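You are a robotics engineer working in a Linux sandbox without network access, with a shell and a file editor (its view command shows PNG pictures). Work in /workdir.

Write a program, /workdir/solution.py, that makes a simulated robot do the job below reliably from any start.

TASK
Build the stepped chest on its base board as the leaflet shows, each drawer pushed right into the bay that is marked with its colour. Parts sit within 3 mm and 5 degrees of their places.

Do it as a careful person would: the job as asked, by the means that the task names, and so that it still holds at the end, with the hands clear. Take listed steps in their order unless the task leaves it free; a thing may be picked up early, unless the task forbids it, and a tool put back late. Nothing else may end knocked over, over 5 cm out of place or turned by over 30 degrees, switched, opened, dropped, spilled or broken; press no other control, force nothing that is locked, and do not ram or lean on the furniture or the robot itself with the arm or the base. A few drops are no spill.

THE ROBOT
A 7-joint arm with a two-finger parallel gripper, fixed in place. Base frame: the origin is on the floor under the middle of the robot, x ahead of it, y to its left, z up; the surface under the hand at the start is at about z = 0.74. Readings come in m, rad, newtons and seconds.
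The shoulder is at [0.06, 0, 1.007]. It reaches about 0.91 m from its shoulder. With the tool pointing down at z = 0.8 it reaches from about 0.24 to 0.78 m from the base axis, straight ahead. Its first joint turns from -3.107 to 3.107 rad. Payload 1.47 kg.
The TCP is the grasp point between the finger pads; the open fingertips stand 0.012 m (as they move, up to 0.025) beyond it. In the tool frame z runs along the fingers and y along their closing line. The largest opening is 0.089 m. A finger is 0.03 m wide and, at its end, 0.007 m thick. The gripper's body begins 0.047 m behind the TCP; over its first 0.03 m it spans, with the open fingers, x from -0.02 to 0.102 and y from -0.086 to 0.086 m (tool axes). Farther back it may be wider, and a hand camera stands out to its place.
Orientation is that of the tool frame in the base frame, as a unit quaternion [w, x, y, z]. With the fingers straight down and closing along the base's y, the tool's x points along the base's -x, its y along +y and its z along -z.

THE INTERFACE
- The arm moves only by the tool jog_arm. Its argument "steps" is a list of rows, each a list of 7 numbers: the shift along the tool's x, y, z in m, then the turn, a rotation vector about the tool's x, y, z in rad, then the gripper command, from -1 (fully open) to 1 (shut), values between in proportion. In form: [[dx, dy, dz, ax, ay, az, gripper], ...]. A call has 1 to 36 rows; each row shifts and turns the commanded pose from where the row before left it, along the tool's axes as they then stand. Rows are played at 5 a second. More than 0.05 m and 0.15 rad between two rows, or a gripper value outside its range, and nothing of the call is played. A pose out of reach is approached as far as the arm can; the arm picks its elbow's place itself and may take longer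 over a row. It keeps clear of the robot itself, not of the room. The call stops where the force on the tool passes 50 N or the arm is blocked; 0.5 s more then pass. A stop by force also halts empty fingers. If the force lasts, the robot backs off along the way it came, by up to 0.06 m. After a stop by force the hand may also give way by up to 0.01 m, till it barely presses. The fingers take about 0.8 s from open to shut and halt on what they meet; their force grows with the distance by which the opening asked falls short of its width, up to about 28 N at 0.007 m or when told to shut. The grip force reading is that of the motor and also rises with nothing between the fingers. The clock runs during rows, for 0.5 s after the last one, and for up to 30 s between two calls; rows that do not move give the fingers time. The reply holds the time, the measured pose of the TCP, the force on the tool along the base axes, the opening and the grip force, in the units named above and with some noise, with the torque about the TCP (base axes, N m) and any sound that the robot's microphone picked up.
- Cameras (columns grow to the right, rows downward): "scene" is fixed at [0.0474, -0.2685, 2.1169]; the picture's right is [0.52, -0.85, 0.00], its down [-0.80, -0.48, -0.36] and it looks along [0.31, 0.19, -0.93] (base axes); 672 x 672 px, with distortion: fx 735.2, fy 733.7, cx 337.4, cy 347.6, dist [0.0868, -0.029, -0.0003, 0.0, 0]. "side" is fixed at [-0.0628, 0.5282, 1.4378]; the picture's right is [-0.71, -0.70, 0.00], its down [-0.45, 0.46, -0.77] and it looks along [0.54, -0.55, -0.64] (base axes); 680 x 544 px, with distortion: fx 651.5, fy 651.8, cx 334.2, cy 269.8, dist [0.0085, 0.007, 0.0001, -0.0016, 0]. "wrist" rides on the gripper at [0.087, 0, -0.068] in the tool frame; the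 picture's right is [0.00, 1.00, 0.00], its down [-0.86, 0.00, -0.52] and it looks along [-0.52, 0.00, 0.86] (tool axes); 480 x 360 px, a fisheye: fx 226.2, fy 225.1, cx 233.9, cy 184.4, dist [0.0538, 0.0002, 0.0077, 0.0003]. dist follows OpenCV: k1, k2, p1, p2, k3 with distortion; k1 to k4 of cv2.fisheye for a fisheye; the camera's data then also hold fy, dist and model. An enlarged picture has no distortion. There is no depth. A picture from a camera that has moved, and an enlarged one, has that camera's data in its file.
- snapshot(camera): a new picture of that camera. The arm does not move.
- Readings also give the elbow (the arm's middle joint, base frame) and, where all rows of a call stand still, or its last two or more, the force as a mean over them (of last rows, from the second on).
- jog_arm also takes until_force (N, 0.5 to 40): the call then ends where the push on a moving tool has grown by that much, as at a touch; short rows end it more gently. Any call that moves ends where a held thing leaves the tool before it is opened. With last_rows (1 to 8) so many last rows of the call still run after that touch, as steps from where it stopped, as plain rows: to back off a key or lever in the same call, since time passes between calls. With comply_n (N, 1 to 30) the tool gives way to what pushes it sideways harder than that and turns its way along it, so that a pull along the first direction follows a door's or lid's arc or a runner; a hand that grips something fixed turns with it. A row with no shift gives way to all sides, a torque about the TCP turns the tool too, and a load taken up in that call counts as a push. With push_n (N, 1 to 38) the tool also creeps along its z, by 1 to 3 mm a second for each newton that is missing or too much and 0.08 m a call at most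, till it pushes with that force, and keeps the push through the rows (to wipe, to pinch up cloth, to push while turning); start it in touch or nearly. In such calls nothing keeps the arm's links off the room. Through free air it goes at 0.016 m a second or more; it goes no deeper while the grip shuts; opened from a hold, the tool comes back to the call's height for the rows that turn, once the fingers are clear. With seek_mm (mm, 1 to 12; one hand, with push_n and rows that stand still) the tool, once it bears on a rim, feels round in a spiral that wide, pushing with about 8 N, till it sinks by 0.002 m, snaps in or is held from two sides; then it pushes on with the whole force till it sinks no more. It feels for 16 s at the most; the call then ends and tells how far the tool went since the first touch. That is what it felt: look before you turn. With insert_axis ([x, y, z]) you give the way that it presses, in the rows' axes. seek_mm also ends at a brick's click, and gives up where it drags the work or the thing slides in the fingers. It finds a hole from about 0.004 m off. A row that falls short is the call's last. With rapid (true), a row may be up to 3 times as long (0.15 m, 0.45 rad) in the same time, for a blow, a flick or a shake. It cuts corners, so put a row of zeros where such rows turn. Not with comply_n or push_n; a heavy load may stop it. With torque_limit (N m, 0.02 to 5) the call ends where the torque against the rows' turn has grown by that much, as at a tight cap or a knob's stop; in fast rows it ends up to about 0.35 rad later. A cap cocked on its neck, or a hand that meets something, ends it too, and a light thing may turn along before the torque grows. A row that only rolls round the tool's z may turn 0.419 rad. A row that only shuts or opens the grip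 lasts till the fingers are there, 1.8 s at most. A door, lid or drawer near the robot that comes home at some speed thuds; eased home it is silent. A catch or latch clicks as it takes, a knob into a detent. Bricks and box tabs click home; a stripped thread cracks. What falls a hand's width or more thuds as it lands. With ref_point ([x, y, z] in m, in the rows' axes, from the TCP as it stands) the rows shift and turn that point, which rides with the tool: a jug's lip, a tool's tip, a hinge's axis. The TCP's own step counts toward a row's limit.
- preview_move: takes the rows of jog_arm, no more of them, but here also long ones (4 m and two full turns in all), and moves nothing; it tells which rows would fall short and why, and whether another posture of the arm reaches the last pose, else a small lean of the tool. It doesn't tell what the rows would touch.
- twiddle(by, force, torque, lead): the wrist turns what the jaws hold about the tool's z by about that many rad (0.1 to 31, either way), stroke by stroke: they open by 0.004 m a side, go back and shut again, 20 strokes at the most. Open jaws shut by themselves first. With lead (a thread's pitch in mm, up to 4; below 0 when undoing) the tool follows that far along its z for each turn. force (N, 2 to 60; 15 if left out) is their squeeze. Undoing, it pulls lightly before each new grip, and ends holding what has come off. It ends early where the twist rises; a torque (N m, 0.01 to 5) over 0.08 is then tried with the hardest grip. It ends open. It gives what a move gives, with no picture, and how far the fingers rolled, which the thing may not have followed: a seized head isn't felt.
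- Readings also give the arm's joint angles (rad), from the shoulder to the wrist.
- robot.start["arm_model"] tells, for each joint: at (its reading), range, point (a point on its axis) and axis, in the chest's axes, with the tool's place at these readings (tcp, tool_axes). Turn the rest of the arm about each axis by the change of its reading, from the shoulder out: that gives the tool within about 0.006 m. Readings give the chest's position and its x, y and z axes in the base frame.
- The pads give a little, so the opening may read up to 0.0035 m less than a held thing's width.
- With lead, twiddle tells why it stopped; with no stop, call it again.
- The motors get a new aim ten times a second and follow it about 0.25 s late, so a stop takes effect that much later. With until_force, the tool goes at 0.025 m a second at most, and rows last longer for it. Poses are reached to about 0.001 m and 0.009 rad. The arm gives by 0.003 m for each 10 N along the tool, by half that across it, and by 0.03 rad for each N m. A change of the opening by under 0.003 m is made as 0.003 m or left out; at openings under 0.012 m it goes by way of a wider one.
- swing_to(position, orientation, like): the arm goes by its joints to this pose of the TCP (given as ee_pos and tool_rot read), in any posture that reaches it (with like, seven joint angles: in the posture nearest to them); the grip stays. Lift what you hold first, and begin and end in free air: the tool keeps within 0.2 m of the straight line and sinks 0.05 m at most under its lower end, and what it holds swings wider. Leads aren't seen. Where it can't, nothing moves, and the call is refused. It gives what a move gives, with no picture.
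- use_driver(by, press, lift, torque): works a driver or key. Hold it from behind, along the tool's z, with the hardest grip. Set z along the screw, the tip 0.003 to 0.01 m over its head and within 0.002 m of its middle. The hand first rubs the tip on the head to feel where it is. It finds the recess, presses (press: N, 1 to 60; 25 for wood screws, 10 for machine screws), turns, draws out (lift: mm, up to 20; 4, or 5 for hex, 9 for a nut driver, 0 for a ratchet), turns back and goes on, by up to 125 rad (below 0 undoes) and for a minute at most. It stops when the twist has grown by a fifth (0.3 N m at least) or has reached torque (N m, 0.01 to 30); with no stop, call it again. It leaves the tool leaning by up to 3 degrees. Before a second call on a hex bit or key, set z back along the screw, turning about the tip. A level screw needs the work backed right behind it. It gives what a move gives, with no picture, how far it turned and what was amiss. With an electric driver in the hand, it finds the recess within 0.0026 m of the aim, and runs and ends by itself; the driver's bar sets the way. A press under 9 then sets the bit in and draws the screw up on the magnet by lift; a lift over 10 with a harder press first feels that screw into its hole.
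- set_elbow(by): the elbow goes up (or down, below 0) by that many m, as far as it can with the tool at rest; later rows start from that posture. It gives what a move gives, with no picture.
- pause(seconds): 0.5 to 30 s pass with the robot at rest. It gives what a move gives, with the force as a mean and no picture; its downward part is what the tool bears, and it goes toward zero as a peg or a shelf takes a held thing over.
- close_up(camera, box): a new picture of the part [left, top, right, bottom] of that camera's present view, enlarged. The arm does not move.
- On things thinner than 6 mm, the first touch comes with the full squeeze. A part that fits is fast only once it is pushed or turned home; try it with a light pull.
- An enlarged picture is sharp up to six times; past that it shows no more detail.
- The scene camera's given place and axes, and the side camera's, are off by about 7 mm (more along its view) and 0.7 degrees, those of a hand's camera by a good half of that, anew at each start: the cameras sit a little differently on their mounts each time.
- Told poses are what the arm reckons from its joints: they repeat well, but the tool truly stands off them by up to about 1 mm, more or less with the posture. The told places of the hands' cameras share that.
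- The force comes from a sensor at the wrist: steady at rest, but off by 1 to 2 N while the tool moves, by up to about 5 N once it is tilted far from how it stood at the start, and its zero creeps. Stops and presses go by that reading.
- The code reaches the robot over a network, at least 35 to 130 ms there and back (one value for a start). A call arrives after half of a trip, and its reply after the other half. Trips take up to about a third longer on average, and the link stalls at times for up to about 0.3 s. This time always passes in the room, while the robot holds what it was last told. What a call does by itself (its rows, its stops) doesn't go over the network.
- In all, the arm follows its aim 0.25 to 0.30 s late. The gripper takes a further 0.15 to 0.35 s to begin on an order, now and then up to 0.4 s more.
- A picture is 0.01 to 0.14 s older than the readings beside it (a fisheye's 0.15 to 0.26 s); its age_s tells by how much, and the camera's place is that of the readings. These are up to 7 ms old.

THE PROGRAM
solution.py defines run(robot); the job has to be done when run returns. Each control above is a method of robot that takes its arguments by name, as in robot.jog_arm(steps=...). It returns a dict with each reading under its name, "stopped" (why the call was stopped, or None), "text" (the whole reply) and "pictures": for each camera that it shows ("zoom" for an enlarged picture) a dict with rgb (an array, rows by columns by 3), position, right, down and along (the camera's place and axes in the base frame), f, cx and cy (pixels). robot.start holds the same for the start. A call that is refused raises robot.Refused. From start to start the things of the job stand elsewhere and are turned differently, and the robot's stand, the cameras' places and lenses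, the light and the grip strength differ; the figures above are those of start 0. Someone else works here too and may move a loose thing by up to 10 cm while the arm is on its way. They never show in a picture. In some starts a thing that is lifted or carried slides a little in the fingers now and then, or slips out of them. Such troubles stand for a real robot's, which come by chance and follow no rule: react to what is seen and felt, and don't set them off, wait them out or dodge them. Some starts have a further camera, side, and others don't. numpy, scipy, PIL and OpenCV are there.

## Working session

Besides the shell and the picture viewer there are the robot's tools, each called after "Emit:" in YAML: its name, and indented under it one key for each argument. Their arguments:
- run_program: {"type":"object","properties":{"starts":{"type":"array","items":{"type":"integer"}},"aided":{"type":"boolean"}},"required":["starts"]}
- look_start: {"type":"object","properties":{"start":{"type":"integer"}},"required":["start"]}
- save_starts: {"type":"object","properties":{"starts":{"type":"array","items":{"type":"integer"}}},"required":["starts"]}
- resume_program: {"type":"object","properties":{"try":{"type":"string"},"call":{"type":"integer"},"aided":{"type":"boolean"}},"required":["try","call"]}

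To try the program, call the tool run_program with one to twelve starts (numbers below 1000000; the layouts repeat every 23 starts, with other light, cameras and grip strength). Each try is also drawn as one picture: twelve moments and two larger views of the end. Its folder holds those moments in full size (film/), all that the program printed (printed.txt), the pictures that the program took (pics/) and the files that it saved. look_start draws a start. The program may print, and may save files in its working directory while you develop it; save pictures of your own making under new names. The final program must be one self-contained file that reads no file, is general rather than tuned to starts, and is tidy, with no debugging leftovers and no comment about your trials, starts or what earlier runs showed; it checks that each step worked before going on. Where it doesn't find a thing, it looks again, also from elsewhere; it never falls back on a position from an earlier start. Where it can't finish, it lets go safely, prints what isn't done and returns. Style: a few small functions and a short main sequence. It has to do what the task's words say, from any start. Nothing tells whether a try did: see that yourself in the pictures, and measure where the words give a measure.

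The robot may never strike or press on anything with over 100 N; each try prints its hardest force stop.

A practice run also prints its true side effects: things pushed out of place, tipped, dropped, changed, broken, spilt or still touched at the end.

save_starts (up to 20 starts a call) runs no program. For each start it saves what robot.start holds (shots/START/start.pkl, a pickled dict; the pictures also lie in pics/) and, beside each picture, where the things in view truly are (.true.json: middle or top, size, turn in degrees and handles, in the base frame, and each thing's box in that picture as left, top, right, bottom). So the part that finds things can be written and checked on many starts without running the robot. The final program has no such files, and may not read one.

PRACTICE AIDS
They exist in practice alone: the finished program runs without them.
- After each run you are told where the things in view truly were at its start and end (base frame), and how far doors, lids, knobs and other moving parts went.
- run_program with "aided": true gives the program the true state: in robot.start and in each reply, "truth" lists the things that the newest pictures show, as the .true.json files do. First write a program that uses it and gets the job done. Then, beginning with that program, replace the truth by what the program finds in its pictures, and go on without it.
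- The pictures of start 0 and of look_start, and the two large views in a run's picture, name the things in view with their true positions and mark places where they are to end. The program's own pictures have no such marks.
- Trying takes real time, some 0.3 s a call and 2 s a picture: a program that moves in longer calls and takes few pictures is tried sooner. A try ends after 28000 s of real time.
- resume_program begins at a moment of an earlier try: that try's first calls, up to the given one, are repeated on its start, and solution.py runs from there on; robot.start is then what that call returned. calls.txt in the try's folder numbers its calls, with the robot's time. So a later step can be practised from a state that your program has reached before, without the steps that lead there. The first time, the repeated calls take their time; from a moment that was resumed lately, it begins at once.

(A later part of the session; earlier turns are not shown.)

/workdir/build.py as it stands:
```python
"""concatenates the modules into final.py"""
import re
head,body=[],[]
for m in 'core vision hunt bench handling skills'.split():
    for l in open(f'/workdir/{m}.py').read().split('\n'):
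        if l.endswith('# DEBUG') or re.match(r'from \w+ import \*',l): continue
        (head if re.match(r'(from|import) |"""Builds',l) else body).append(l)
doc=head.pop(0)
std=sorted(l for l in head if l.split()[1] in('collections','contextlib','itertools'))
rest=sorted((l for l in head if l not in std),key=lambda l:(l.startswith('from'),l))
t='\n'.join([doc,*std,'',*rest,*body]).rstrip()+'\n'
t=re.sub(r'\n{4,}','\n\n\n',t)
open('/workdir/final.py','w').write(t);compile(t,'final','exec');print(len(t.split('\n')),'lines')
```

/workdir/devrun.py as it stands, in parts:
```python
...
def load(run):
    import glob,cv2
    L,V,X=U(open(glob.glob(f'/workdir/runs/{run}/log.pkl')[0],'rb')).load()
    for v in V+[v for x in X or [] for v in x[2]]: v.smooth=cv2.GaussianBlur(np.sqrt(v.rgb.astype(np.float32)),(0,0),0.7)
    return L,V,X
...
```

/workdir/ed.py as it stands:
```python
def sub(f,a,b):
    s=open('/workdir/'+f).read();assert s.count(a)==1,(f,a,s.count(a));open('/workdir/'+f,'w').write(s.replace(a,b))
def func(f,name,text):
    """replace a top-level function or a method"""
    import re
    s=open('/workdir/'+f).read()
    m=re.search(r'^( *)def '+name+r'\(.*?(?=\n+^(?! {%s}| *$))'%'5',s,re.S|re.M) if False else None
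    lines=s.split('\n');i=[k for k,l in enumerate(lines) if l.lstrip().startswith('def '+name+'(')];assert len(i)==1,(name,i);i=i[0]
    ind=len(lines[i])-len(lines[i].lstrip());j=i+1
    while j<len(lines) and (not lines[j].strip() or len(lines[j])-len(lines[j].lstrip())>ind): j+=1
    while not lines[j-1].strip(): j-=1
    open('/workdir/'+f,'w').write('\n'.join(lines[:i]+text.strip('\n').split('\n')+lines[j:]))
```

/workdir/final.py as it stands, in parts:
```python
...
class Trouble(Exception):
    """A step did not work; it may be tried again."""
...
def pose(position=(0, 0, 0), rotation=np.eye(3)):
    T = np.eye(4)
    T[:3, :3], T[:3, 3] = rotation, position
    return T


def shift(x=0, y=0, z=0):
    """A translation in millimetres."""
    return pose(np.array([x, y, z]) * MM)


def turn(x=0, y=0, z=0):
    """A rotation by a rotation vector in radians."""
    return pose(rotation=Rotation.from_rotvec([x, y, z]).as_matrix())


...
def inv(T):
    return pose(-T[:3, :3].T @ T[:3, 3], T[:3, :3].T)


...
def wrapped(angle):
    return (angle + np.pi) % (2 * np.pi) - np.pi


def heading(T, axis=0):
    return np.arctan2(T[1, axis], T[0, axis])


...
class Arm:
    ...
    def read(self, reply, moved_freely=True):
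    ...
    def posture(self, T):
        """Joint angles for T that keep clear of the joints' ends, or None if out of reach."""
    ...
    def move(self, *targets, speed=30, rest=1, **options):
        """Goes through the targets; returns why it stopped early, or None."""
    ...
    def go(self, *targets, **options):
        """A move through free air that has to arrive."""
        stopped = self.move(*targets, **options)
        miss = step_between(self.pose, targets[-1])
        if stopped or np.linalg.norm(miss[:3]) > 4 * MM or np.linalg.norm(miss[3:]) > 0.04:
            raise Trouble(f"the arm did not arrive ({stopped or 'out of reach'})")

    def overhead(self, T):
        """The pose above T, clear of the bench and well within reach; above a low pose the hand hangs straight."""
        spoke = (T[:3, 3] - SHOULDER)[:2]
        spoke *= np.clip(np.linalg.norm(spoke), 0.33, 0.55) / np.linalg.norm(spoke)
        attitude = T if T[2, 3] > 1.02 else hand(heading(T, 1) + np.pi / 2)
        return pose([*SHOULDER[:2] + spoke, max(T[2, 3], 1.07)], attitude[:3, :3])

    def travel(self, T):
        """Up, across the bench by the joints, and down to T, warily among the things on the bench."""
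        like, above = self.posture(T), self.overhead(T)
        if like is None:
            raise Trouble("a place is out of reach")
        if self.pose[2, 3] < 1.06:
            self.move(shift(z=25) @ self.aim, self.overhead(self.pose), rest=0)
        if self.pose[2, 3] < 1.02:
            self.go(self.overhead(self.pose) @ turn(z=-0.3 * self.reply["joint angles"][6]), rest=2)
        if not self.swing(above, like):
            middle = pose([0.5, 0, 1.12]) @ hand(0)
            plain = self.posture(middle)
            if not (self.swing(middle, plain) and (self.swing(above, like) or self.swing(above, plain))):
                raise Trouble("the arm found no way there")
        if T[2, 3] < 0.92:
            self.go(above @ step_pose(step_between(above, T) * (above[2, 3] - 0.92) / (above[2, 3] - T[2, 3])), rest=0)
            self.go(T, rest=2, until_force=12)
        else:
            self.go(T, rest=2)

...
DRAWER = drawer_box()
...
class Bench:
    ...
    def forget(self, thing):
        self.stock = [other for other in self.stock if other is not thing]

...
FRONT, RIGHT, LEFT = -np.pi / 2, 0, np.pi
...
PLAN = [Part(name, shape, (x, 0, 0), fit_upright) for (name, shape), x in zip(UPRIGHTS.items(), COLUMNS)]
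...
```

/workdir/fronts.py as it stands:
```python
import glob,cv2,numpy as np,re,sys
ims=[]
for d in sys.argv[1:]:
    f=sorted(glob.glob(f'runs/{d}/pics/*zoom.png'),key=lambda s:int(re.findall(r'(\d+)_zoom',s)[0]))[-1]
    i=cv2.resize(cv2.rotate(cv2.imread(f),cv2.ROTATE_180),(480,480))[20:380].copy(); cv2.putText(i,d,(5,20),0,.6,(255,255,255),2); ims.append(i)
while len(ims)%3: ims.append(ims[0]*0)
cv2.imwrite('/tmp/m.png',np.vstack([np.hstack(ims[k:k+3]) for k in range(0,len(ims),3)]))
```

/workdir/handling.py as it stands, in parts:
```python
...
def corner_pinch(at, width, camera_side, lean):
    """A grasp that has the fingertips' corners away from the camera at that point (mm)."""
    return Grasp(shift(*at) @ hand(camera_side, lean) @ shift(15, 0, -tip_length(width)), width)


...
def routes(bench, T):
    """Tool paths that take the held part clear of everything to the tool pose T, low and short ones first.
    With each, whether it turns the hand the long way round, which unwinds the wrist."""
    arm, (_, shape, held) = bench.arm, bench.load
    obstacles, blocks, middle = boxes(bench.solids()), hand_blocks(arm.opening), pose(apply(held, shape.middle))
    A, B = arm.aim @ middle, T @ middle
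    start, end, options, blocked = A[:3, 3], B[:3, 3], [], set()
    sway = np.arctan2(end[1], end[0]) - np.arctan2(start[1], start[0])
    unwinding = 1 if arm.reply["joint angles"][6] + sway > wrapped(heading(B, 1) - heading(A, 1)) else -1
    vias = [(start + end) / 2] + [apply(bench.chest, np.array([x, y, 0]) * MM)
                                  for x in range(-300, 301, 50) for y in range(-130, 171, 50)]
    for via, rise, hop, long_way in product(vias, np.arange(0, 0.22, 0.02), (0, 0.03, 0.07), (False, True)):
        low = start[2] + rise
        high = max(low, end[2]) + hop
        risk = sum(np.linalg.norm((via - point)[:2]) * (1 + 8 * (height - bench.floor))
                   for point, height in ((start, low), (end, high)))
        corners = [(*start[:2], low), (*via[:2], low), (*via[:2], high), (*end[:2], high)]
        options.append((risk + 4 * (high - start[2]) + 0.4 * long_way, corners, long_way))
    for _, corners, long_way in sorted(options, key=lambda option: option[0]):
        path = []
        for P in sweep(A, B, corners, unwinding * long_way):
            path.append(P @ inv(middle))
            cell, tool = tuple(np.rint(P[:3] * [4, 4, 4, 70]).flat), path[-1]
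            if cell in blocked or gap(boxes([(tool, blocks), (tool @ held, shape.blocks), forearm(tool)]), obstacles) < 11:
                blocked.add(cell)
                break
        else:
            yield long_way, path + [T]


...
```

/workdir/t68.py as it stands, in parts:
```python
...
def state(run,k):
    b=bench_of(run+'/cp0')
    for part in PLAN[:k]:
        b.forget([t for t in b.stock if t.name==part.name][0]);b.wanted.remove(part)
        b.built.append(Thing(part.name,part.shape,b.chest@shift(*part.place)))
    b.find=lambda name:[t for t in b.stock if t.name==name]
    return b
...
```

Emit:
resume_program:
  try: "058_start40"
  call: 581

```text
start 40: the program ran to its end; ended at 1295 s after 130 calls; force stops 0; side effects: none; picture: runs/063_start40/film.png
truly, at the start (base frame, m): tall end upright middle [0.664, 0.311, 0.819], turned -68.0 degrees; tall inner upright middle [0.702, 0.216, 0.819], turned -68.0 degrees; medium upright middle [0.646, 0.356, 0.797], turned -68.0 degrees; short upright middle [0.683, 0.265, 0.775], turned -68.0 degrees; tall back panel middle [0.619, -0.276, 0.807], turned -92.0 degrees; medium back panel middle [0.621, -0.206, 0.787], turned -92.0 degrees; short back panel middle [0.616, -0.346, 0.775], turned -92.0 degrees; wide top board middle [0.337, 0.342, 0.764], turned -84.0 degrees; narrow top board middle [0.348, 0.239, 0.764], turned -84.0 degrees; narrow top board middle [0.358, 0.147, 0.764], turned -84.0 degrees; crest strip middle [0.614, -0.416, 0.77], turned -92.0 degrees; blue chest drawer middle [0.505, -0.277, 0.758], turned -89.0 degrees; shelf board middle [0.482, 0.403, 0.763], turned -95.0 degrees; blue chest drawer middle [0.35, -0.119, 0.758], turned 121.0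 degrees; shelf board middle [0.474, 0.318, 0.763], turned -95.0 degrees; blue chest drawer middle [0.372, -0.416, 0.758], turned -86.0 degrees
truly, at the end (base frame, m): tall end upright middle [0.515, 0.106, 0.819], turned -90.0 degrees; tall inner upright middle [0.515, 0.047, 0.819], turned -90.0 degrees; medium upright middle [0.515, -0.01, 0.797], turned -90.0 degrees; short upright middle [0.515, -0.065, 0.775], turned -90.0 degrees; tall back panel middle [0.552, 0.078, 0.821], turned -90.0 degrees; medium back panel middle [0.552, 0.021, 0.799], turned -90.0 degrees; short back panel middle [0.552, -0.036, 0.777], turned -90.0 degrees; wide top board middle [0.337, 0.342, 0.764], turned -84.0 degrees; narrow top board middle [0.514, -0.042, 0.8], turned -90.0 degrees; narrow top board middle [0.384, -0.3, 0.744], turned -89.0 degrees; crest strip middle [0.613, -0.416, 0.77], turned -92.0 degrees; blue chest drawer middle [0.505, -0.277, 0.758], turned -89.0 degrees; shelf board middle [0.482, 0.403, 0.763], turned -95.0 degrees; blue chest drawer middle [0.35, -0.119, 0.758], turned 121.0 degrees; shelf board middle [0.474, 0.318, 0.763], turned -95.0 degrees; blue chest drawer middle [0.372, -0.416, 0.758], turned -86.0 degrees
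built 8 |  [] cpu 31
```

```bash
cd /workdir; sed -e 's/exam \(-\?[0-9]\.[0-9][0-9] \)*/ex /g' runs/063_start40/dbg.txt | cut -c1-330 | head -20
```

```text
hunt0 0.90 ex [102. -17.  22.] [-0.9, -0.0, 0.44] 
  restage w8 lean 0.60 0.60 to [ 340. -130.   10.] [-1. -0.  0.] @33 narrow to 0.87 c16h40 held 0.88 held 0.94 ex [ 338. -131.    8.] [-0.95, 0.03, 0.32] hunt1 0.85 ex [ 319. -131.  -14.] [-0.0, -0.0, -1.0] flat 0.95 narrow to 1.00 c23h80 held 1.00 held 1.00 high -1.0 ok 1.00 1.2  cp8@130 v23
cpu 31
```

```bash
cd /workdir && python3 build.py && python3 lint.py; awk 'length>124' final.py; head -14 final.py; grep -n -i -E 'debug|devrun|print\(' final.py; cp final.py solution.py; cp final.py fallback_064.py; mkdir -p old4 && cp core.py vision.py hunt.py bench.py handling.py skills.py old4/
```

```text
1900 lines
undefined ['reason', 'refusal']
unused ['__init__', '_']
[]
['        print(f"Stopped: {reason}.")', '        print("Not done:", ", ".join(part.name for part in bench.wanted) or "the last check of the drawers")']
"""Builds the stepped chest with the hand camera: find, grip, measure in the hand, fit, check."""
from collections import namedtuple
from contextlib import suppress
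from itertools import chain, islice
from itertools import product

import cv2
import numpy as np
from scipy.ndimage import distance_transform_edt
from scipy.optimize import least_squares
from scipy.optimize import linear_sum_assignment
from scipy.spatial.transform import Rotation

MM = 1e-3
1897:        print(f"Stopped: {reason}.")
1898:        print("Not done:", ", ".join(part.name for part in bench.wanted) or "the last check of the drawers")
```

```bash
cd /workdir && python3 - <<'EOF'
from ed import *
sub('build.py',"doc=head.pop(0)\n","""doc=head.pop(0)
names={}
for l in head:
    if l.startswith('from'): names.setdefault(l.split()[1],set()).update(l.split(' import ')[1].split(', '))
head=[l for l in head if not l.startswith('from')]+[f"from {m} import {', '.join(sorted(n))}" for m,n in names.items()]
""")
EOF
python3 build.py && python3 lint.py; head -11 final.py; cp final.py solution.py; cp final.py fallback_064.py
```

```text
1898 lines
undefined ['reason', 'refusal']
unused ['__init__', '_']
[]
['        print(f"Stopped: {reason}.")', '        print("Not done:", ", ".join(part.name for part in bench.wanted) or "the last check of the drawers")']
"""Builds the stepped chest with the hand camera: find, grip, measure in the hand, fit, check."""
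from collections import namedtuple
from contextlib import suppress
from itertools import chain, islice, product

import cv2
import numpy as np
from scipy.ndimage import distance_transform_edt
from scipy.optimize import least_squares, linear_sum_assignment
from scipy.spatial.transform import Rotation
```

Emit:
run_program:
  starts: [46,24,25,26,50,51]

```text
start 46: the program ran to its end; ended at 1520 s after 828 calls; force stops 0; side effects: none; picture: runs/064_start46/film.png
truly, at the start (base frame, m): tall end upright middle [0.686, 0.182, 0.819], turned -61.0 degrees; tall inner upright middle [0.736, 0.093, 0.819], turned -61.0 degrees; medium upright middle [0.662, 0.224, 0.797], turned -61.0 degrees; short upright middle [0.711, 0.138, 0.775], turned -61.0 degrees; tall back panel middle [0.648, -0.281, 0.807], turned -90.0 degrees; medium back panel middle [0.648, -0.212, 0.787], turned -90.0 degrees; short back panel middle [0.647, -0.351, 0.775], turned -90.0 degrees; wide top board middle [0.335, 0.253, 0.764], turned -88.0 degrees; narrow top board middle [0.338, 0.15, 0.764], turned -88.0 degrees; narrow top board middle [0.341, 0.057, 0.764], turned -88.0 degrees; crest strip middle [0.647, -0.421, 0.77], turned -90.0 degrees; blue chest drawer middle [0.496, -0.339, 0.758], turned 99.0 degrees; shelf board middle [0.458, 0.334, 0.763], turned -68.0 degrees; blue chest drawer middle [0.347, -0.231, 0.758], turned -82.0 degrees; shelf board middle [0.49, 0.255, 0.763], turned -68.0 degrees; blue chest drawer middle [0.348, -0.447, 0.758], turned -79.0 degrees
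truly, at the end (base frame, m): tall end upright middle [0.516, 0.056, 0.819], turned -90.0 degrees; tall inner upright middle [0.516, -0.003, 0.819], turned -90.0 degrees; medium upright middle [0.516, -0.06, 0.797], turned -90.0 degrees; short upright middle [0.516, -0.115, 0.775], turned -90.0 degrees; tall back panel middle [0.553, 0.028, 0.821], turned -90.0 degrees; medium back panel middle [0.553, -0.029, 0.799], turned -90.0 degrees; short back panel middle [0.553, -0.087, 0.777], turned -90.0 degrees; wide top board middle [0.516, 0.027, 0.888], turned -90.0 degrees; narrow top board middle [0.515, -0.092, 0.8], turned -89.0 degrees; narrow top board middle [0.517, -0.035, 0.844], turned -91.0 degrees; crest strip middle [0.544, 0.027, 0.9], turned -90.0 degrees; blue chest drawer middle [0.505, 0.027, 0.82], turned -90.0 degrees; shelf board middle [0.511, 0.028, 0.799], turned -90.0 degrees; blue chest drawer middle [0.505, 0.028, 0.864], turned -90.0 degrees; shelf board middle [0.512, 0.028, 0.843], turned -90.0 degrees; blue chest drawer middle [0.505, 0.028, 0.776], turned -90.0 degrees

start 24: the program ran to its end; ended at 1211 s after 666 calls; force stops 0; side effects: none; picture: runs/064_start24/film.png
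truly, at the start (base frame, m): tall end upright middle [0.748, 0.235, 0.819], turned -66.0 degrees; tall inner upright middle [0.789, 0.142, 0.819], turned -66.0 degrees; medium upright middle [0.729, 0.279, 0.797], turned -66.0 degrees; short upright middle [0.768, 0.189, 0.775], turned -66.0 degrees; tall back panel middle [0.712, -0.211, 0.807], turned -100.0 degrees; medium back panel middle [0.724, -0.142, 0.787], turned -100.0 degrees; short back panel middle [0.699, -0.28, 0.775], turned -100.0 degrees; wide top board middle [0.396, 0.358, 0.764], turned -89.0 degrees; narrow top board middle [0.398, 0.255, 0.764], turned -89.0 degrees; narrow top board middle [0.4, 0.162, 0.764], turned -89.0 degrees; crest strip middle [0.687, -0.348, 0.77], turned -100.0 degrees; blue chest drawer middle [0.54, -0.307, 0.758], turned -34.0 degrees; shelf board middle [0.555, 0.4, 0.763], turned -91.0 degrees; blue chest drawer middle [0.419, -0.243, 0.758], turned -92.0 degrees; shelf board middle [0.553, 0.315, 0.763], turned -91.0 degrees; blue chest drawer middle [0.403, -0.454, 0.758], turned -84.0 degrees
truly, at the end (base frame, m): tall end upright middle [0.566, 0.056, 0.819], turned -90.0 degrees; tall inner upright middle [0.566, -0.003, 0.819], turned -90.0 degrees; medium upright middle [0.566, -0.06, 0.797], turned -90.0 degrees; short upright middle [0.566, -0.115, 0.775], turned -90.0 degrees; tall back panel middle [0.603, 0.027, 0.821], turned -90.0 degrees; medium back panel middle [0.603, -0.03, 0.799], turned -90.0 degrees; short back panel middle [0.603, -0.087, 0.777], turned -90.0 degrees; wide top board middle [0.566, 0.027, 0.888], turned -90.0 degrees; narrow top board middle [0.566, -0.093, 0.8], turned -90.0 degrees; narrow top board middle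 [0.566, -0.035, 0.844], turned -91.0 degrees; crest strip middle [0.594, 0.027, 0.9], turned -90.0 degrees; blue chest drawer middle [0.555, 0.027, 0.864], turned -90.0 degrees; shelf board middle [0.561, -0.029, 0.799], turned -90.0 degrees; blue chest drawer middle [0.555, 0.027, 0.82], turned -90.0 degrees; shelf board middle [0.56, 0.027, 0.843], turned -90.0 degrees; blue chest drawer middle [0.555, 0.027, 0.776], turned -90.0 degrees

start 25: the program ran to its end; ended at 874 s after 643 calls; force stops 0; side effects: none; picture: runs/064_start25/film.png
truly, at the start (base frame, m): tall end upright middle [0.667, 0.249, 0.819], turned -71.0 degrees; tall inner upright middle [0.701, 0.153, 0.819], turned -71.0 degrees; medium upright middle [0.651, 0.294, 0.797], turned -71.0 degrees; short upright middle [0.683, 0.202, 0.775], turned -71.0 degrees; tall back panel middle [0.621, -0.237, 0.807], turned -85.0 degrees; medium back panel middle [0.615, -0.168, 0.787], turned -85.0 degrees; short back panel middle [0.628, -0.307, 0.775], turned -85.0 degrees; wide top board middle [0.323, 0.389, 0.764], turned -90.0 degrees; narrow top board middle [0.323, 0.285, 0.764], turned -90.0 degrees; narrow top board middle [0.324, 0.192, 0.764], turned -90.0 degrees; crest strip middle [0.634, -0.377, 0.77], turned -85.0 degrees; blue chest drawer middle [0.498, -0.231, 0.758], turned -109.0 degrees; shelf board middle [0.438, 0.476, 0.763], turned -65.0 degrees; blue chest drawer middle [0.355, -0.119, 0.758], turned -124.0 degrees; shelf board middle [0.474, 0.399, 0.763], turned -65.0 degrees; blue chest drawer middle [0.363, -0.325, 0.758], turned 57.0 degrees
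truly, at the end (base frame, m): tall end upright middle [0.516, 0.156, 0.819], turned -90.0 degrees; tall inner upright middle [0.516, 0.097, 0.819], turned -90.0 degrees; medium upright middle [0.516, 0.04, 0.797], turned -90.0 degrees; short upright middle [0.515, -0.015, 0.775], turned -90.0 degrees; tall back panel middle [0.553, 0.128, 0.821], turned -90.0 degrees; medium back panel middle [0.553, 0.071, 0.799], turned -90.0 degrees; short back panel middle [0.553, 0.013, 0.777], turned -90.0 degrees; wide top board middle [0.516, 0.128, 0.888], turned -90.0 degrees; narrow top board middle [0.515, 0.008, 0.8], turned -90.0 degrees; narrow top board middle [0.516, 0.065, 0.844], turned -90.0 degrees; crest strip middle [0.634, -0.377, 0.77], turned -85.0 degrees; blue chest drawer middle [0.505, 0.128, 0.776], turned -90.0 degrees; shelf board middle [0.51, 0.128, 0.799], turned -90.0 degrees; blue chest drawer middle [0.355, -0.119, 0.758], turned -124.0 degrees; shelf board middle [0.512, 0.071, 0.799], turned -90.0 degrees; blue chest drawer middle [0.409, 0.125, 0.766], turned -89.0 degrees
Stopped: the arm did not arrive (out of reach).
Not done: left bay drawer, left bay drawer, middle bay drawer, middle bay drawer, right bay drawer, crest strip

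start 26: the program ran to its end; ended at 1216 s after 638 calls; force stops 0; side effects: none; picture: runs/064_start26/film.png
truly, at the start (base frame, m): tall end upright middle [0.764, 0.299, 0.819], turned -55.0 degrees; tall inner upright middle [0.823, 0.216, 0.819], turned -55.0 degrees; medium upright middle [0.736, 0.338, 0.797], turned -55.0 degrees; short upright middle [0.793, 0.258, 0.775], turned -55.0 degrees; tall back panel middle [0.673, -0.248, 0.807], turned -94.0 degrees; medium back panel middle [0.678, -0.178, 0.787], turned -94.0 degrees; short back panel middle [0.669, -0.318, 0.775], turned -94.0 degrees; wide top board middle [0.394, 0.438, 0.764], turned -91.0 degrees; narrow top board middle [0.393, 0.335, 0.764], turned -91.0 degrees; narrow top board middle [0.391, 0.242, 0.764], turned -91.0 degrees; crest strip middle [0.664, -0.388, 0.77], turned -94.0 degrees; blue chest drawer middle [0.559, -0.197, 0.758], turned -91.0 degrees; shelf board middle [0.564, 0.478, 0.763], turned -77.0 degrees; blue chest drawer middle [0.436, -0.123, 0.758], turned 84.0 degrees; shelf board middle [0.584, 0.395, 0.763], turned -77.0 degrees; blue chest drawer middle [0.399, -0.358, 0.758], turned -72.0 degrees
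truly, at the end (base frame, m): tall end upright middle [0.566, 0.156, 0.819], turned -90.0 degrees; tall inner upright middle [0.566, 0.097, 0.819], turned -90.0 degrees; medium upright middle [0.566, 0.04, 0.797], turned -90.0 degrees; short upright middle [0.565, -0.016, 0.775], turned -90.0 degrees; tall back panel middle [0.603, 0.127, 0.821], turned -90.0 degrees; medium back panel middle [0.603, 0.07, 0.799], turned -90.0 degrees; short back panel middle [0.603, 0.013, 0.777], turned -91.0 degrees; wide top board middle [0.566, 0.127, 0.888], turned -90.0 degrees; narrow top board middle [0.566, 0.065, 0.844], turned -91.0 degrees; narrow top board middle [0.565, 0.008, 0.8], turned -90.0 degrees; crest strip middle [0.594, 0.128, 0.9], turned -90.0 degrees; blue chest drawer middle [0.555, 0.127, 0.82], turned -90.0 degrees; shelf board middle [0.561, 0.07, 0.799], turned -90.0 degrees; blue chest drawer middle [0.555, 0.127, 0.864], turned -90.0 degrees; shelf board middle [0.561, 0.127, 0.799], turned -90.0 degrees; blue chest drawer middle [0.555, 0.127, 0.776], turned -90.0 degrees

start 50: the program ran to its end; ended at 1221 s after 664 calls; force stops 0; side effects: none; picture: runs/064_start50/film.png
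truly, at the start (base frame, m): tall end upright middle [0.724, 0.332, 0.819], turned -102.0 degrees; tall inner upright middle [0.704, 0.232, 0.819], turned -102.0 degrees; medium upright middle [0.734, 0.379, 0.797], turned -102.0 degrees; short upright middle [0.714, 0.283, 0.775], turned -102.0 degrees; tall back panel middle [0.668, -0.298, 0.807], turned -90.0 degrees; medium back panel middle [0.669, -0.228, 0.787], turned -90.0 degrees; short back panel middle [0.668, -0.368, 0.775], turned -90.0 degrees; wide top board middle [0.373, 0.389, 0.764], turned -81.0 degrees; narrow top board middle [0.389, 0.287, 0.764], turned -81.0 degrees; narrow top board middle [0.403, 0.195, 0.764], turned -81.0 degrees; crest strip middle [0.668, -0.438, 0.77], turned -90.0 degrees; blue chest drawer middle [0.549, -0.27, 0.758], turned -78.0 degrees; shelf board middle [0.582, 0.393, 0.763], turned -106.0 degrees; blue chest drawer middle [0.412, -0.121, 0.758], turned -75.0 degrees; shelf board middle [0.558, 0.312, 0.763], turned -106.0 degrees; blue chest drawer middle [0.434, -0.404, 0.758], turned -73.0 degrees
truly, at the end (base frame, m): tall end upright middle [0.566, 0.106, 0.819], turned -90.0 degrees; tall inner upright middle [0.566, 0.046, 0.819], turned -90.0 degrees; medium upright middle [0.566, -0.011, 0.797], turned -90.0 degrees; short upright middle [0.566, -0.066, 0.775], turned -90.0 degrees; tall back panel middle [0.603, 0.077, 0.821], turned -90.0 degrees; medium back panel middle [0.603, 0.02, 0.799], turned -90.0 degrees; short back panel middle [0.603, -0.037, 0.777], turned -90.0 degrees; wide top board middle [0.566, 0.077, 0.888], turned -90.0 degrees; narrow top board middle [0.566, 0.014, 0.844], turned -91.0 degrees; narrow top board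 middle [0.566, -0.043, 0.8], turned -90.0 degrees; crest strip middle [0.594, 0.077, 0.9], turned -90.0 degrees; blue chest drawer middle [0.555, 0.077, 0.776], turned -90.0 degrees; shelf board middle [0.56, 0.077, 0.843], turned -90.0 degrees; blue chest drawer middle [0.555, 0.076, 0.82], turned -90.0 degrees; shelf board middle [0.561, 0.077, 0.799], turned -90.0 degrees; blue chest drawer middle [0.555, 0.076, 0.864], turned -90.0 degrees

start 51: the program ran to its end; ended at 2046 s after 1166 calls; force stops 0; side effects: none; picture: runs/064_start51/film.png
truly, at the start (base frame, m): tall end upright middle [0.662, 0.192, 0.819], turned -61.0 degrees; tall inner upright middle [0.712, 0.103, 0.819], turned -61.0 degrees; medium upright middle [0.639, 0.234, 0.797], turned -61.0 degrees; short upright middle [0.687, 0.148, 0.775], turned -61.0 degrees; tall back panel middle [0.604, -0.389, 0.807], turned -89.0 degrees; medium back panel middle [0.603, -0.319, 0.787], turned -89.0 degrees; short back panel middle [0.605, -0.459, 0.775], turned -89.0 degrees; wide top board middle [0.374, 0.235, 0.764], turned -100.0 degrees; narrow top board middle [0.357, 0.133, 0.764], turned -100.0 degrees; narrow top board middle [0.342, 0.042, 0.764], turned -100.0 degrees; crest strip middle [0.605, -0.529, 0.77], turned -89.0 degrees; blue chest drawer middle [0.489, -0.367, 0.758], turned -105.0 degrees; shelf board middle [0.481, 0.332, 0.763], turned -78.0 degrees; blue chest drawer middle [0.355, -0.236, 0.758], turned 173.0 degrees; shelf board middle [0.498, 0.249, 0.763], turned -78.0 degrees; blue chest drawer middle [0.376, -0.477, 0.758], turned 16.0 degrees
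truly, at the end (base frame, m): tall end upright middle [0.515, 0.006, 0.819], turned -90.0 degrees; tall inner upright middle [0.515, -0.053, 0.819], turned -90.0 degrees; medium upright middle [0.515, -0.11, 0.797], turned -90.0 degrees; short upright middle [0.515, -0.165, 0.775], turned -90.0 degrees; tall back panel middle [0.552, -0.022, 0.821], turned -90.0 degrees; medium back panel middle [0.552, -0.079, 0.799], turned -90.0 degrees; short back panel middle [0.552, -0.137, 0.777], turned 90.0 degrees; wide top board middle [0.515, -0.022, 0.888], turned -90.0 degrees; narrow top board middle [0.515, -0.142, 0.8], turned -91.0 degrees; narrow top board middle [0.515, -0.085, 0.844], turned -91.0 degrees; crest strip middle [0.543, -0.023, 0.9], turned -90.0 degrees; blue chest drawer middle [0.504, -0.022, 0.864], turned -90.0 degrees; shelf board middle [0.511, -0.022, 0.843], turned -90.0 degrees; blue chest drawer middle [0.504, -0.023, 0.776], turned -90.0 degrees; shelf board middle [0.511, -0.079, 0.799], turned -90.0 degrees; blue chest drawer middle [0.504, -0.023, 0.82], turned -90.0 degrees
```

```bash
cd /workdir; ls runs/064_start25; wc -l runs/064_start25/calls.txt; sed -n '470,560p' runs/064_start25/calls.txt | cut -c1-150
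```

```text
calls.txt
film
film.png
pics
printed.txt
solution.py
642 runs/064_start25/calls.txt
470 797.7 s preview_move
471 797.9 s preview_move
472 798.0 s preview_move
473 798.9 s jog_arm
474 799.7 s jog_arm
475 800.0 s preview_move
476 800.1 s preview_move
477 800.2 s preview_move
478 800.2 s preview_move
479 801.0 s preview_move
480 801.2 s preview_move
481 801.3 s preview_move
482 801.4 s preview_move
483 802.3 s jog_arm
484 803.1 s jog_arm
485 803.4 s preview_move
486 803.5 s preview_move
487 803.6 s preview_move
488 803.6 s preview_move
489 804.4 s preview_move
490 804.6 s preview_move
491 804.8 s preview_move
492 804.9 s preview_move
493 805.8 s jog_arm
494 806.6 s jog_arm
495 806.9 s preview_move
496 807.0 s preview_move
497 807.1 s preview_move
498 807.2 s preview_move
499 808.0 s preview_move
500 808.2 s preview_move
501 808.4 s preview_move
502 808.5 s preview_move
503 809.4 s jog_arm
504 810.2 s jog_arm
505 810.6 s preview_move
506 810.7 s preview_move
507 810.7 s preview_move
508 810.8 s preview_move
509 811.8 s preview_move
510 812.0 s preview_move
511 812.2 s preview_move
512 812.4 s preview_move
513 813.2 s jog_arm
514 814.0 s jog_arm
515 814.3 s preview_move
516 814.4 s preview_move
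517 814.5 s preview_move
518 814.6 s preview_move
519 815.4 s preview_move
520 815.7 s preview_move
521 815.8 s preview_move
522 815.9 s preview_move
523 816.9 s jog_arm
524 817.7 s jog_arm
525 818.0 s preview_move
526 818.1 s preview_move
527 818.2 s preview_move
528 818.2 s preview_move
529 819.1 s preview_move
530 819.3 s preview_move
531 819.5 s preview_move
532 819.6 s preview_move
533 820.5 s jog_arm
534 821.3 s jog_arm
535 821.7 s preview_move
536 821.7 s preview_move
537 821.8 s preview_move
538 821.9 s preview_move
539 822.8 s preview_move
540 823.0 s preview_move
541 823.2 s preview_move
542 823.3 s preview_move
543 824.2 s jog_arm
544 825.0 s jog_arm
545 825.3 s preview_move
546 825.4 s preview_move
547 825.5 s preview_move
548 825.6 s preview_move
549 826.5 s preview_move
550 826.7 s preview_move
551 826.9 s preview_move
552 827.0 s preview_move
553 827.9 s jog_arm
554 828.7 s jog_arm
555 829.0 s preview_move
556 829.1 s preview_move
557 829.2 s preview_move
558 829.3 s preview_move
559 830.1 s preview_move
560 830.4 s preview_move
```

View /workdir/runs/064_start25/film.png

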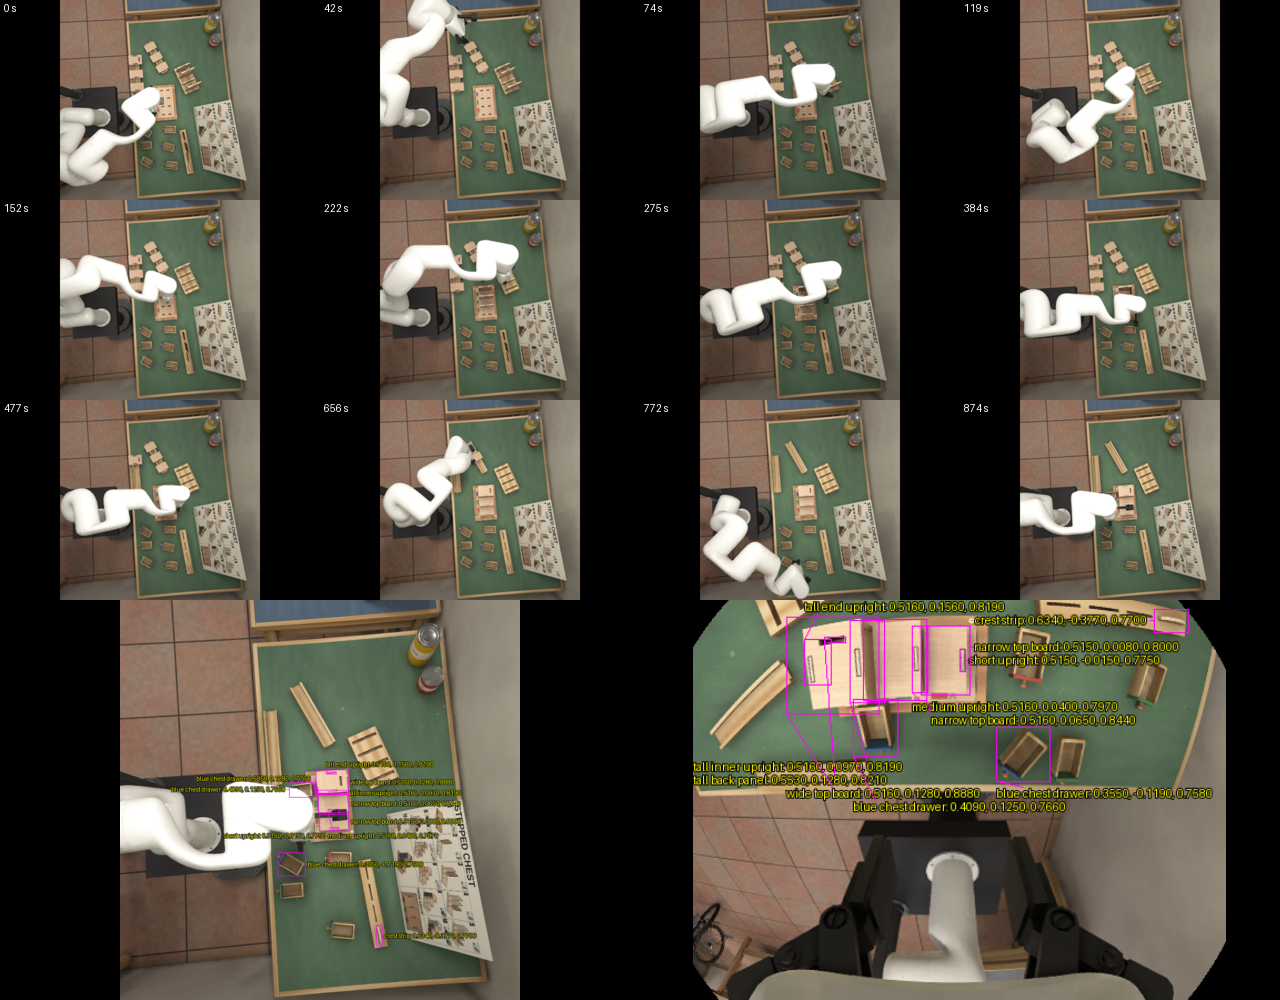

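```bash
cd /workdir && for s in 46 24 25 26 50 51; do echo $s $(stat -c %y runs/064_start$s/solution.py | cut -c12-19) $(ls -tr --time-style=+%T -l runs/064_start$s/pics | awk 'NR==2{print $6}') $(stat -c %y runs/064_start$s/film.png | cut -c12-19); done; sed -n '425,470p;632,642p' runs/064_start25/calls.txt | awk '{printf "%s:%s:%s ",$1,$2,substr($4,1,4)}'; echo; ls runs/064_start25/pics | tail -8; python3 - <<'EOF'
import glob,json
for f in sorted(glob.glob('/workdir/runs/064_start25/pics/*.json'))[-4:]:
    d=json.load(open(f));print(f[-20:],{k:d[k] for k in d if k in('position','along','right')})
print(list(d))
EOF
grep -h -o 'fall short.*' runs/05[5-8]_start*/trace.txt | sed 's/[0-9.]\+/N/g' | cut -c1-170 | sort | uniq -c | sort -rn | head -6
```

```text
46 05:00:37 00:00:00 00:00:00
24 05:00:47 00:00:00 00:00:00
25 05:00:47 00:00:00 00:00:00
26 05:00:36 00:00:00 00:00:00
50 05:00:37 00:00:00 00:00:00
51 05:00:37 00:00:00 00:00:00
425:765.3:swin 426:767.1:jog_ 427:772.0:jog_ 428:772.0:clos 429:773.3:jog_ 430:775.3:jog_ 431:777.6:jog_ 432:779.4:jog_ 433:779.5:prev 434:785.7:jog_ 435:786.0:prev 436:786.1:prev 437:786.1:prev 438:786.2:prev 439:787.1:prev 440:787.3:prev 441:787.5:prev 442:787.5:prev 443:788.4:jog_ 444:789.2:jog_ 445:789.5:prev 446:789.6:prev 447:789.7:prev 448:789.7:prev 449:790.5:prev 450:790.7:prev 451:790.9:prev 452:791.0:prev 453:791.9:jog_ 454:792.7:jog_ 455:793.0:prev 456:793.0:prev 457:793.1:prev 458:793.2:prev 459:794.0:prev 460:794.2:prev 461:794.3:prev 462:794.5:prev 463:795.3:jog_ 464:796.1:jog_ 465:796.4:prev 466:796.5:prev 467:796.5:prev 468:796.6:prev 469:797.5:prev 470:797.7:prev 632:856.2:prev 633:857.1:jog_ 634:857.9:jog_ 635:860.8:jog_ 636:861.6:jog_ 637:863.5:jog_ 638:865.0:jog_ 639:865.9:jog_ 640:868.9:jog_ 641:872.4:swin 642:873.5:jog_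 
457_zoom.json
457_zoom.png
461_zoom.json
461_zoom.png
471_zoom.json
471_zoom.png
478_zoom.json
478_zoom.png
5/pics/457_zoom.json {'position': [0.2772, 0.1269, 0.8378], 'right': [0.0018, 1.0, -0.0008], 'along': [0.7156, -0.0018, -0.6984]}
5/pics/461_zoom.json {'position': [0.2891, 0.1282, 0.8391], 'right': [0.0014, 1.0, -0.0007], 'along': [0.7156, -0.0016, -0.6985]}
5/pics/471_zoom.json {'position': [0.3205, 0.126, 0.8504], 'right': [-0.0072, 1.0, -0.0021], 'along': [0.7164, 0.0037, -0.6977]}
5/pics/478_zoom.json {'position': [0.4759, -0.3974, 0.8681], 'right': [-0.5388, -0.8425, 0.0027], 'along': [-0.5974, 0.3798, -0.7063]}
['position', 'right', 'down', 'along', 'f', 'cx', 'cy', 'age_s']
     14 fall short: row N, N, N, N, N, N, N, N, N, N (row N: joint N at its end (N is at the shoulder); short by N m and N rad; another posture of the arm reaches the last pose)
      7 fall short: row N (row N: the arm would meet the robot's body; short by N m and N rad; another posture of the arm reaches the last pose)
      6 fall short: row N, N, N, N, N, N, N, N, N, N, N (row N: joint N at its end (N is at the shoulder); short by N m and N rad; another posture of the arm reaches the last pos
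      5 fall short: row N, N, N, N, N, N (row N: the arm is stretched; short by N m and N rad; another posture of the arm reaches the last pose)
      4 fall short: row N, N, N, N, N, N, N, N, N, N, N, N, N, N, N, N, N, N, N, N, N (row N: the arm is stretched; short by N m and N rad; another posture of the arm reaches the
      4 fall short: row N, N, N, N, N, N, N, N, N, N (row N: the arm is stretched; short by N m and N rad; another posture of the arm reaches the last pose)
```

```bash
cd /workdir && stat -c '%n %y %z' runs/064_start*/printed.txt runs/064_start51 | sed 's/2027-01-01//g; s/\.[0-9]* +0000//g'; python3 - <<'EOF'
from ed import *
sub('handling.py','''    sway = np.arctan2(end[1], end[0]) - np.arctan2(start[1], start[0])
    unwinding = 1 if arm.reply["joint angles"][6] + sway > wrapped(heading(B, 1) - heading(A, 1)) else -1
''','''    winding = arm.winding_at(T)
    unwinding, detour = 1 if winding > 0 else -1, 0.4 if abs(winding) < 3.3 else -0.4
''')
sub('handling.py','+ 0.4 * long_way, corners','+ detour * long_way, corners')
sub('core.py','''        if self.pose[2, 3] < 1.06:
            self.move(shift(z=25) @ self.aim, self.overhead(self.pose), rest=0)
        if self.pose[2, 3] < 1.02:
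            self.go(self.overhead(self.pose) @ turn(z=-0.3 * self.reply["joint angles"][6]), rest=2)
''','''        if self.pose[2, 3] < 1.06:
            self.rise()
''')
sub('core.py','''    def travel(self, T):
''','''    def winding_at(self, T):
        """How far (rad) the wrist would be wound up at T if the hand turned there the short way round."""
        wrist, (now, then) = self.reply["joint angles"][6], (np.arctan2(P[1, 3], P[0, 3]) for P in (self.aim, T))
        winding = wrist + wrapped(now - heading(self.aim, 1) - np.pi / 2 - wrist)
        return winding + then - now - wrapped(heading(T, 1) - heading(self.aim, 1))

    def rise(self):
        """Up from the bench. If the arm is too wound up for that, it unwinds on the way, or else first on the spot."""
        self.move(shift(z=25) @ self.aim, self.overhead(self.pose), rest=0)
        for on_the_spot in (False, True, True):
            wrist = self.reply["joint angles"][6]
            if self.pose[2, 3] < 1.02 and on_the_spot:
                self.move(self.aim @ turn(z=-0.1 * wrist), rest=2, until_force=2)
                self.read(self.robot.set_elbow(by=0.1), moved_freely=False)
            if self.pose[2, 3] < 1.02:
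                self.move(self.overhead(self.pose) @ turn(z=-0.3 * wrist), rest=2)
        if self.pose[2, 3] < 1.02:
            raise Trouble("the arm cannot rise from there")

    def travel(self, T):
''')
EOF
cat > t86.py <<'EOF'
from t68 import *
b=state('055_start41',14);a=b.arm;part=PLAN[14]
g=corner_pinch((0,19,15),46.6,FRONT,0.25)
for th in [t for t in b.stock if t.shape is DRAWER][:6]:
    b.forget(th);a.aim=a.pose=shift(z=30)@th.pose@g.pose;a.opening=46;q=a.posture(a.pose)
    a.reply=dict(a.reply,**{'joint angles':q});b.load=th._replace(pose=inv(g.pose))
    T=b.chest@shift(*part.place)@shift(0,-94,3)@g.pose;t=time.process_time()
    lw,path=next(routes(b,T))
    old=q[6]+np.arctan2(T[1,3],T[0,3])-np.arctan2(a.aim[1,3],a.aim[0,3])-wrapped(heading(T,1)-heading(a.aim,1))
    print(f'q7 {q[6]:.2f} winding {a.winding_at(T):.2f} old {old:.2f}',lw,len(path),f'h{max(P[2,3] for P in path)-a.aim[2,3]:.2f} {time.process_time()-t:.1f}s')
    b.stock.append(th)
EOF
OMP_NUM_THREADS=1 timeout 60 python3 t86.py; python3 build.py && python3 lint.py; awk 'length>124' final.py
```

```text
runs/064_start24/printed.txt  05:00:47  05:00:47
runs/064_start25/printed.txt  05:14:05  05:14:05
runs/064_start26/printed.txt  05:00:37  05:00:37
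runs/064_start46/printed.txt  05:00:38  05:00:38
runs/064_start50/printed.txt  05:00:38  05:00:38
runs/064_start51/printed.txt  05:00:37  05:00:37
runs/064_start51  05:27:30  05:27:30
q7 2.38 winding 3.20 old 3.00 False 27 h0.04 0.2s
q7 1.09 winding 3.20 old 2.97 False 28 h0.04 0.1s
q7 2.22 winding 3.20 old 2.72 False 18 h0.04 0.1s
q7 -0.16 winding 3.20 old 3.20 False 22 h0.04 0.1s
q7 2.37 winding 3.20 old 2.84 False 22 h0.04 0.1s
1915 lines
undefined ['reason', 'refusal']
unused ['_', '__init__']
[]
['        print(f"Stopped: {reason}.")', '        print("Not done:", ", ".join(part.name for part in bench.wanted) or "the last check of the drawers")']
```

```bash
cd /workdir && cp final.py solution.py && cp final.py fallback_065.py && python3 -c "import solution" && python3 fronts.py 064_start46 064_start24 064_start26 064_start50 064_start51 && cp /tmp/m.png /tmp/fronts064.png
```

```text
(no output)
```

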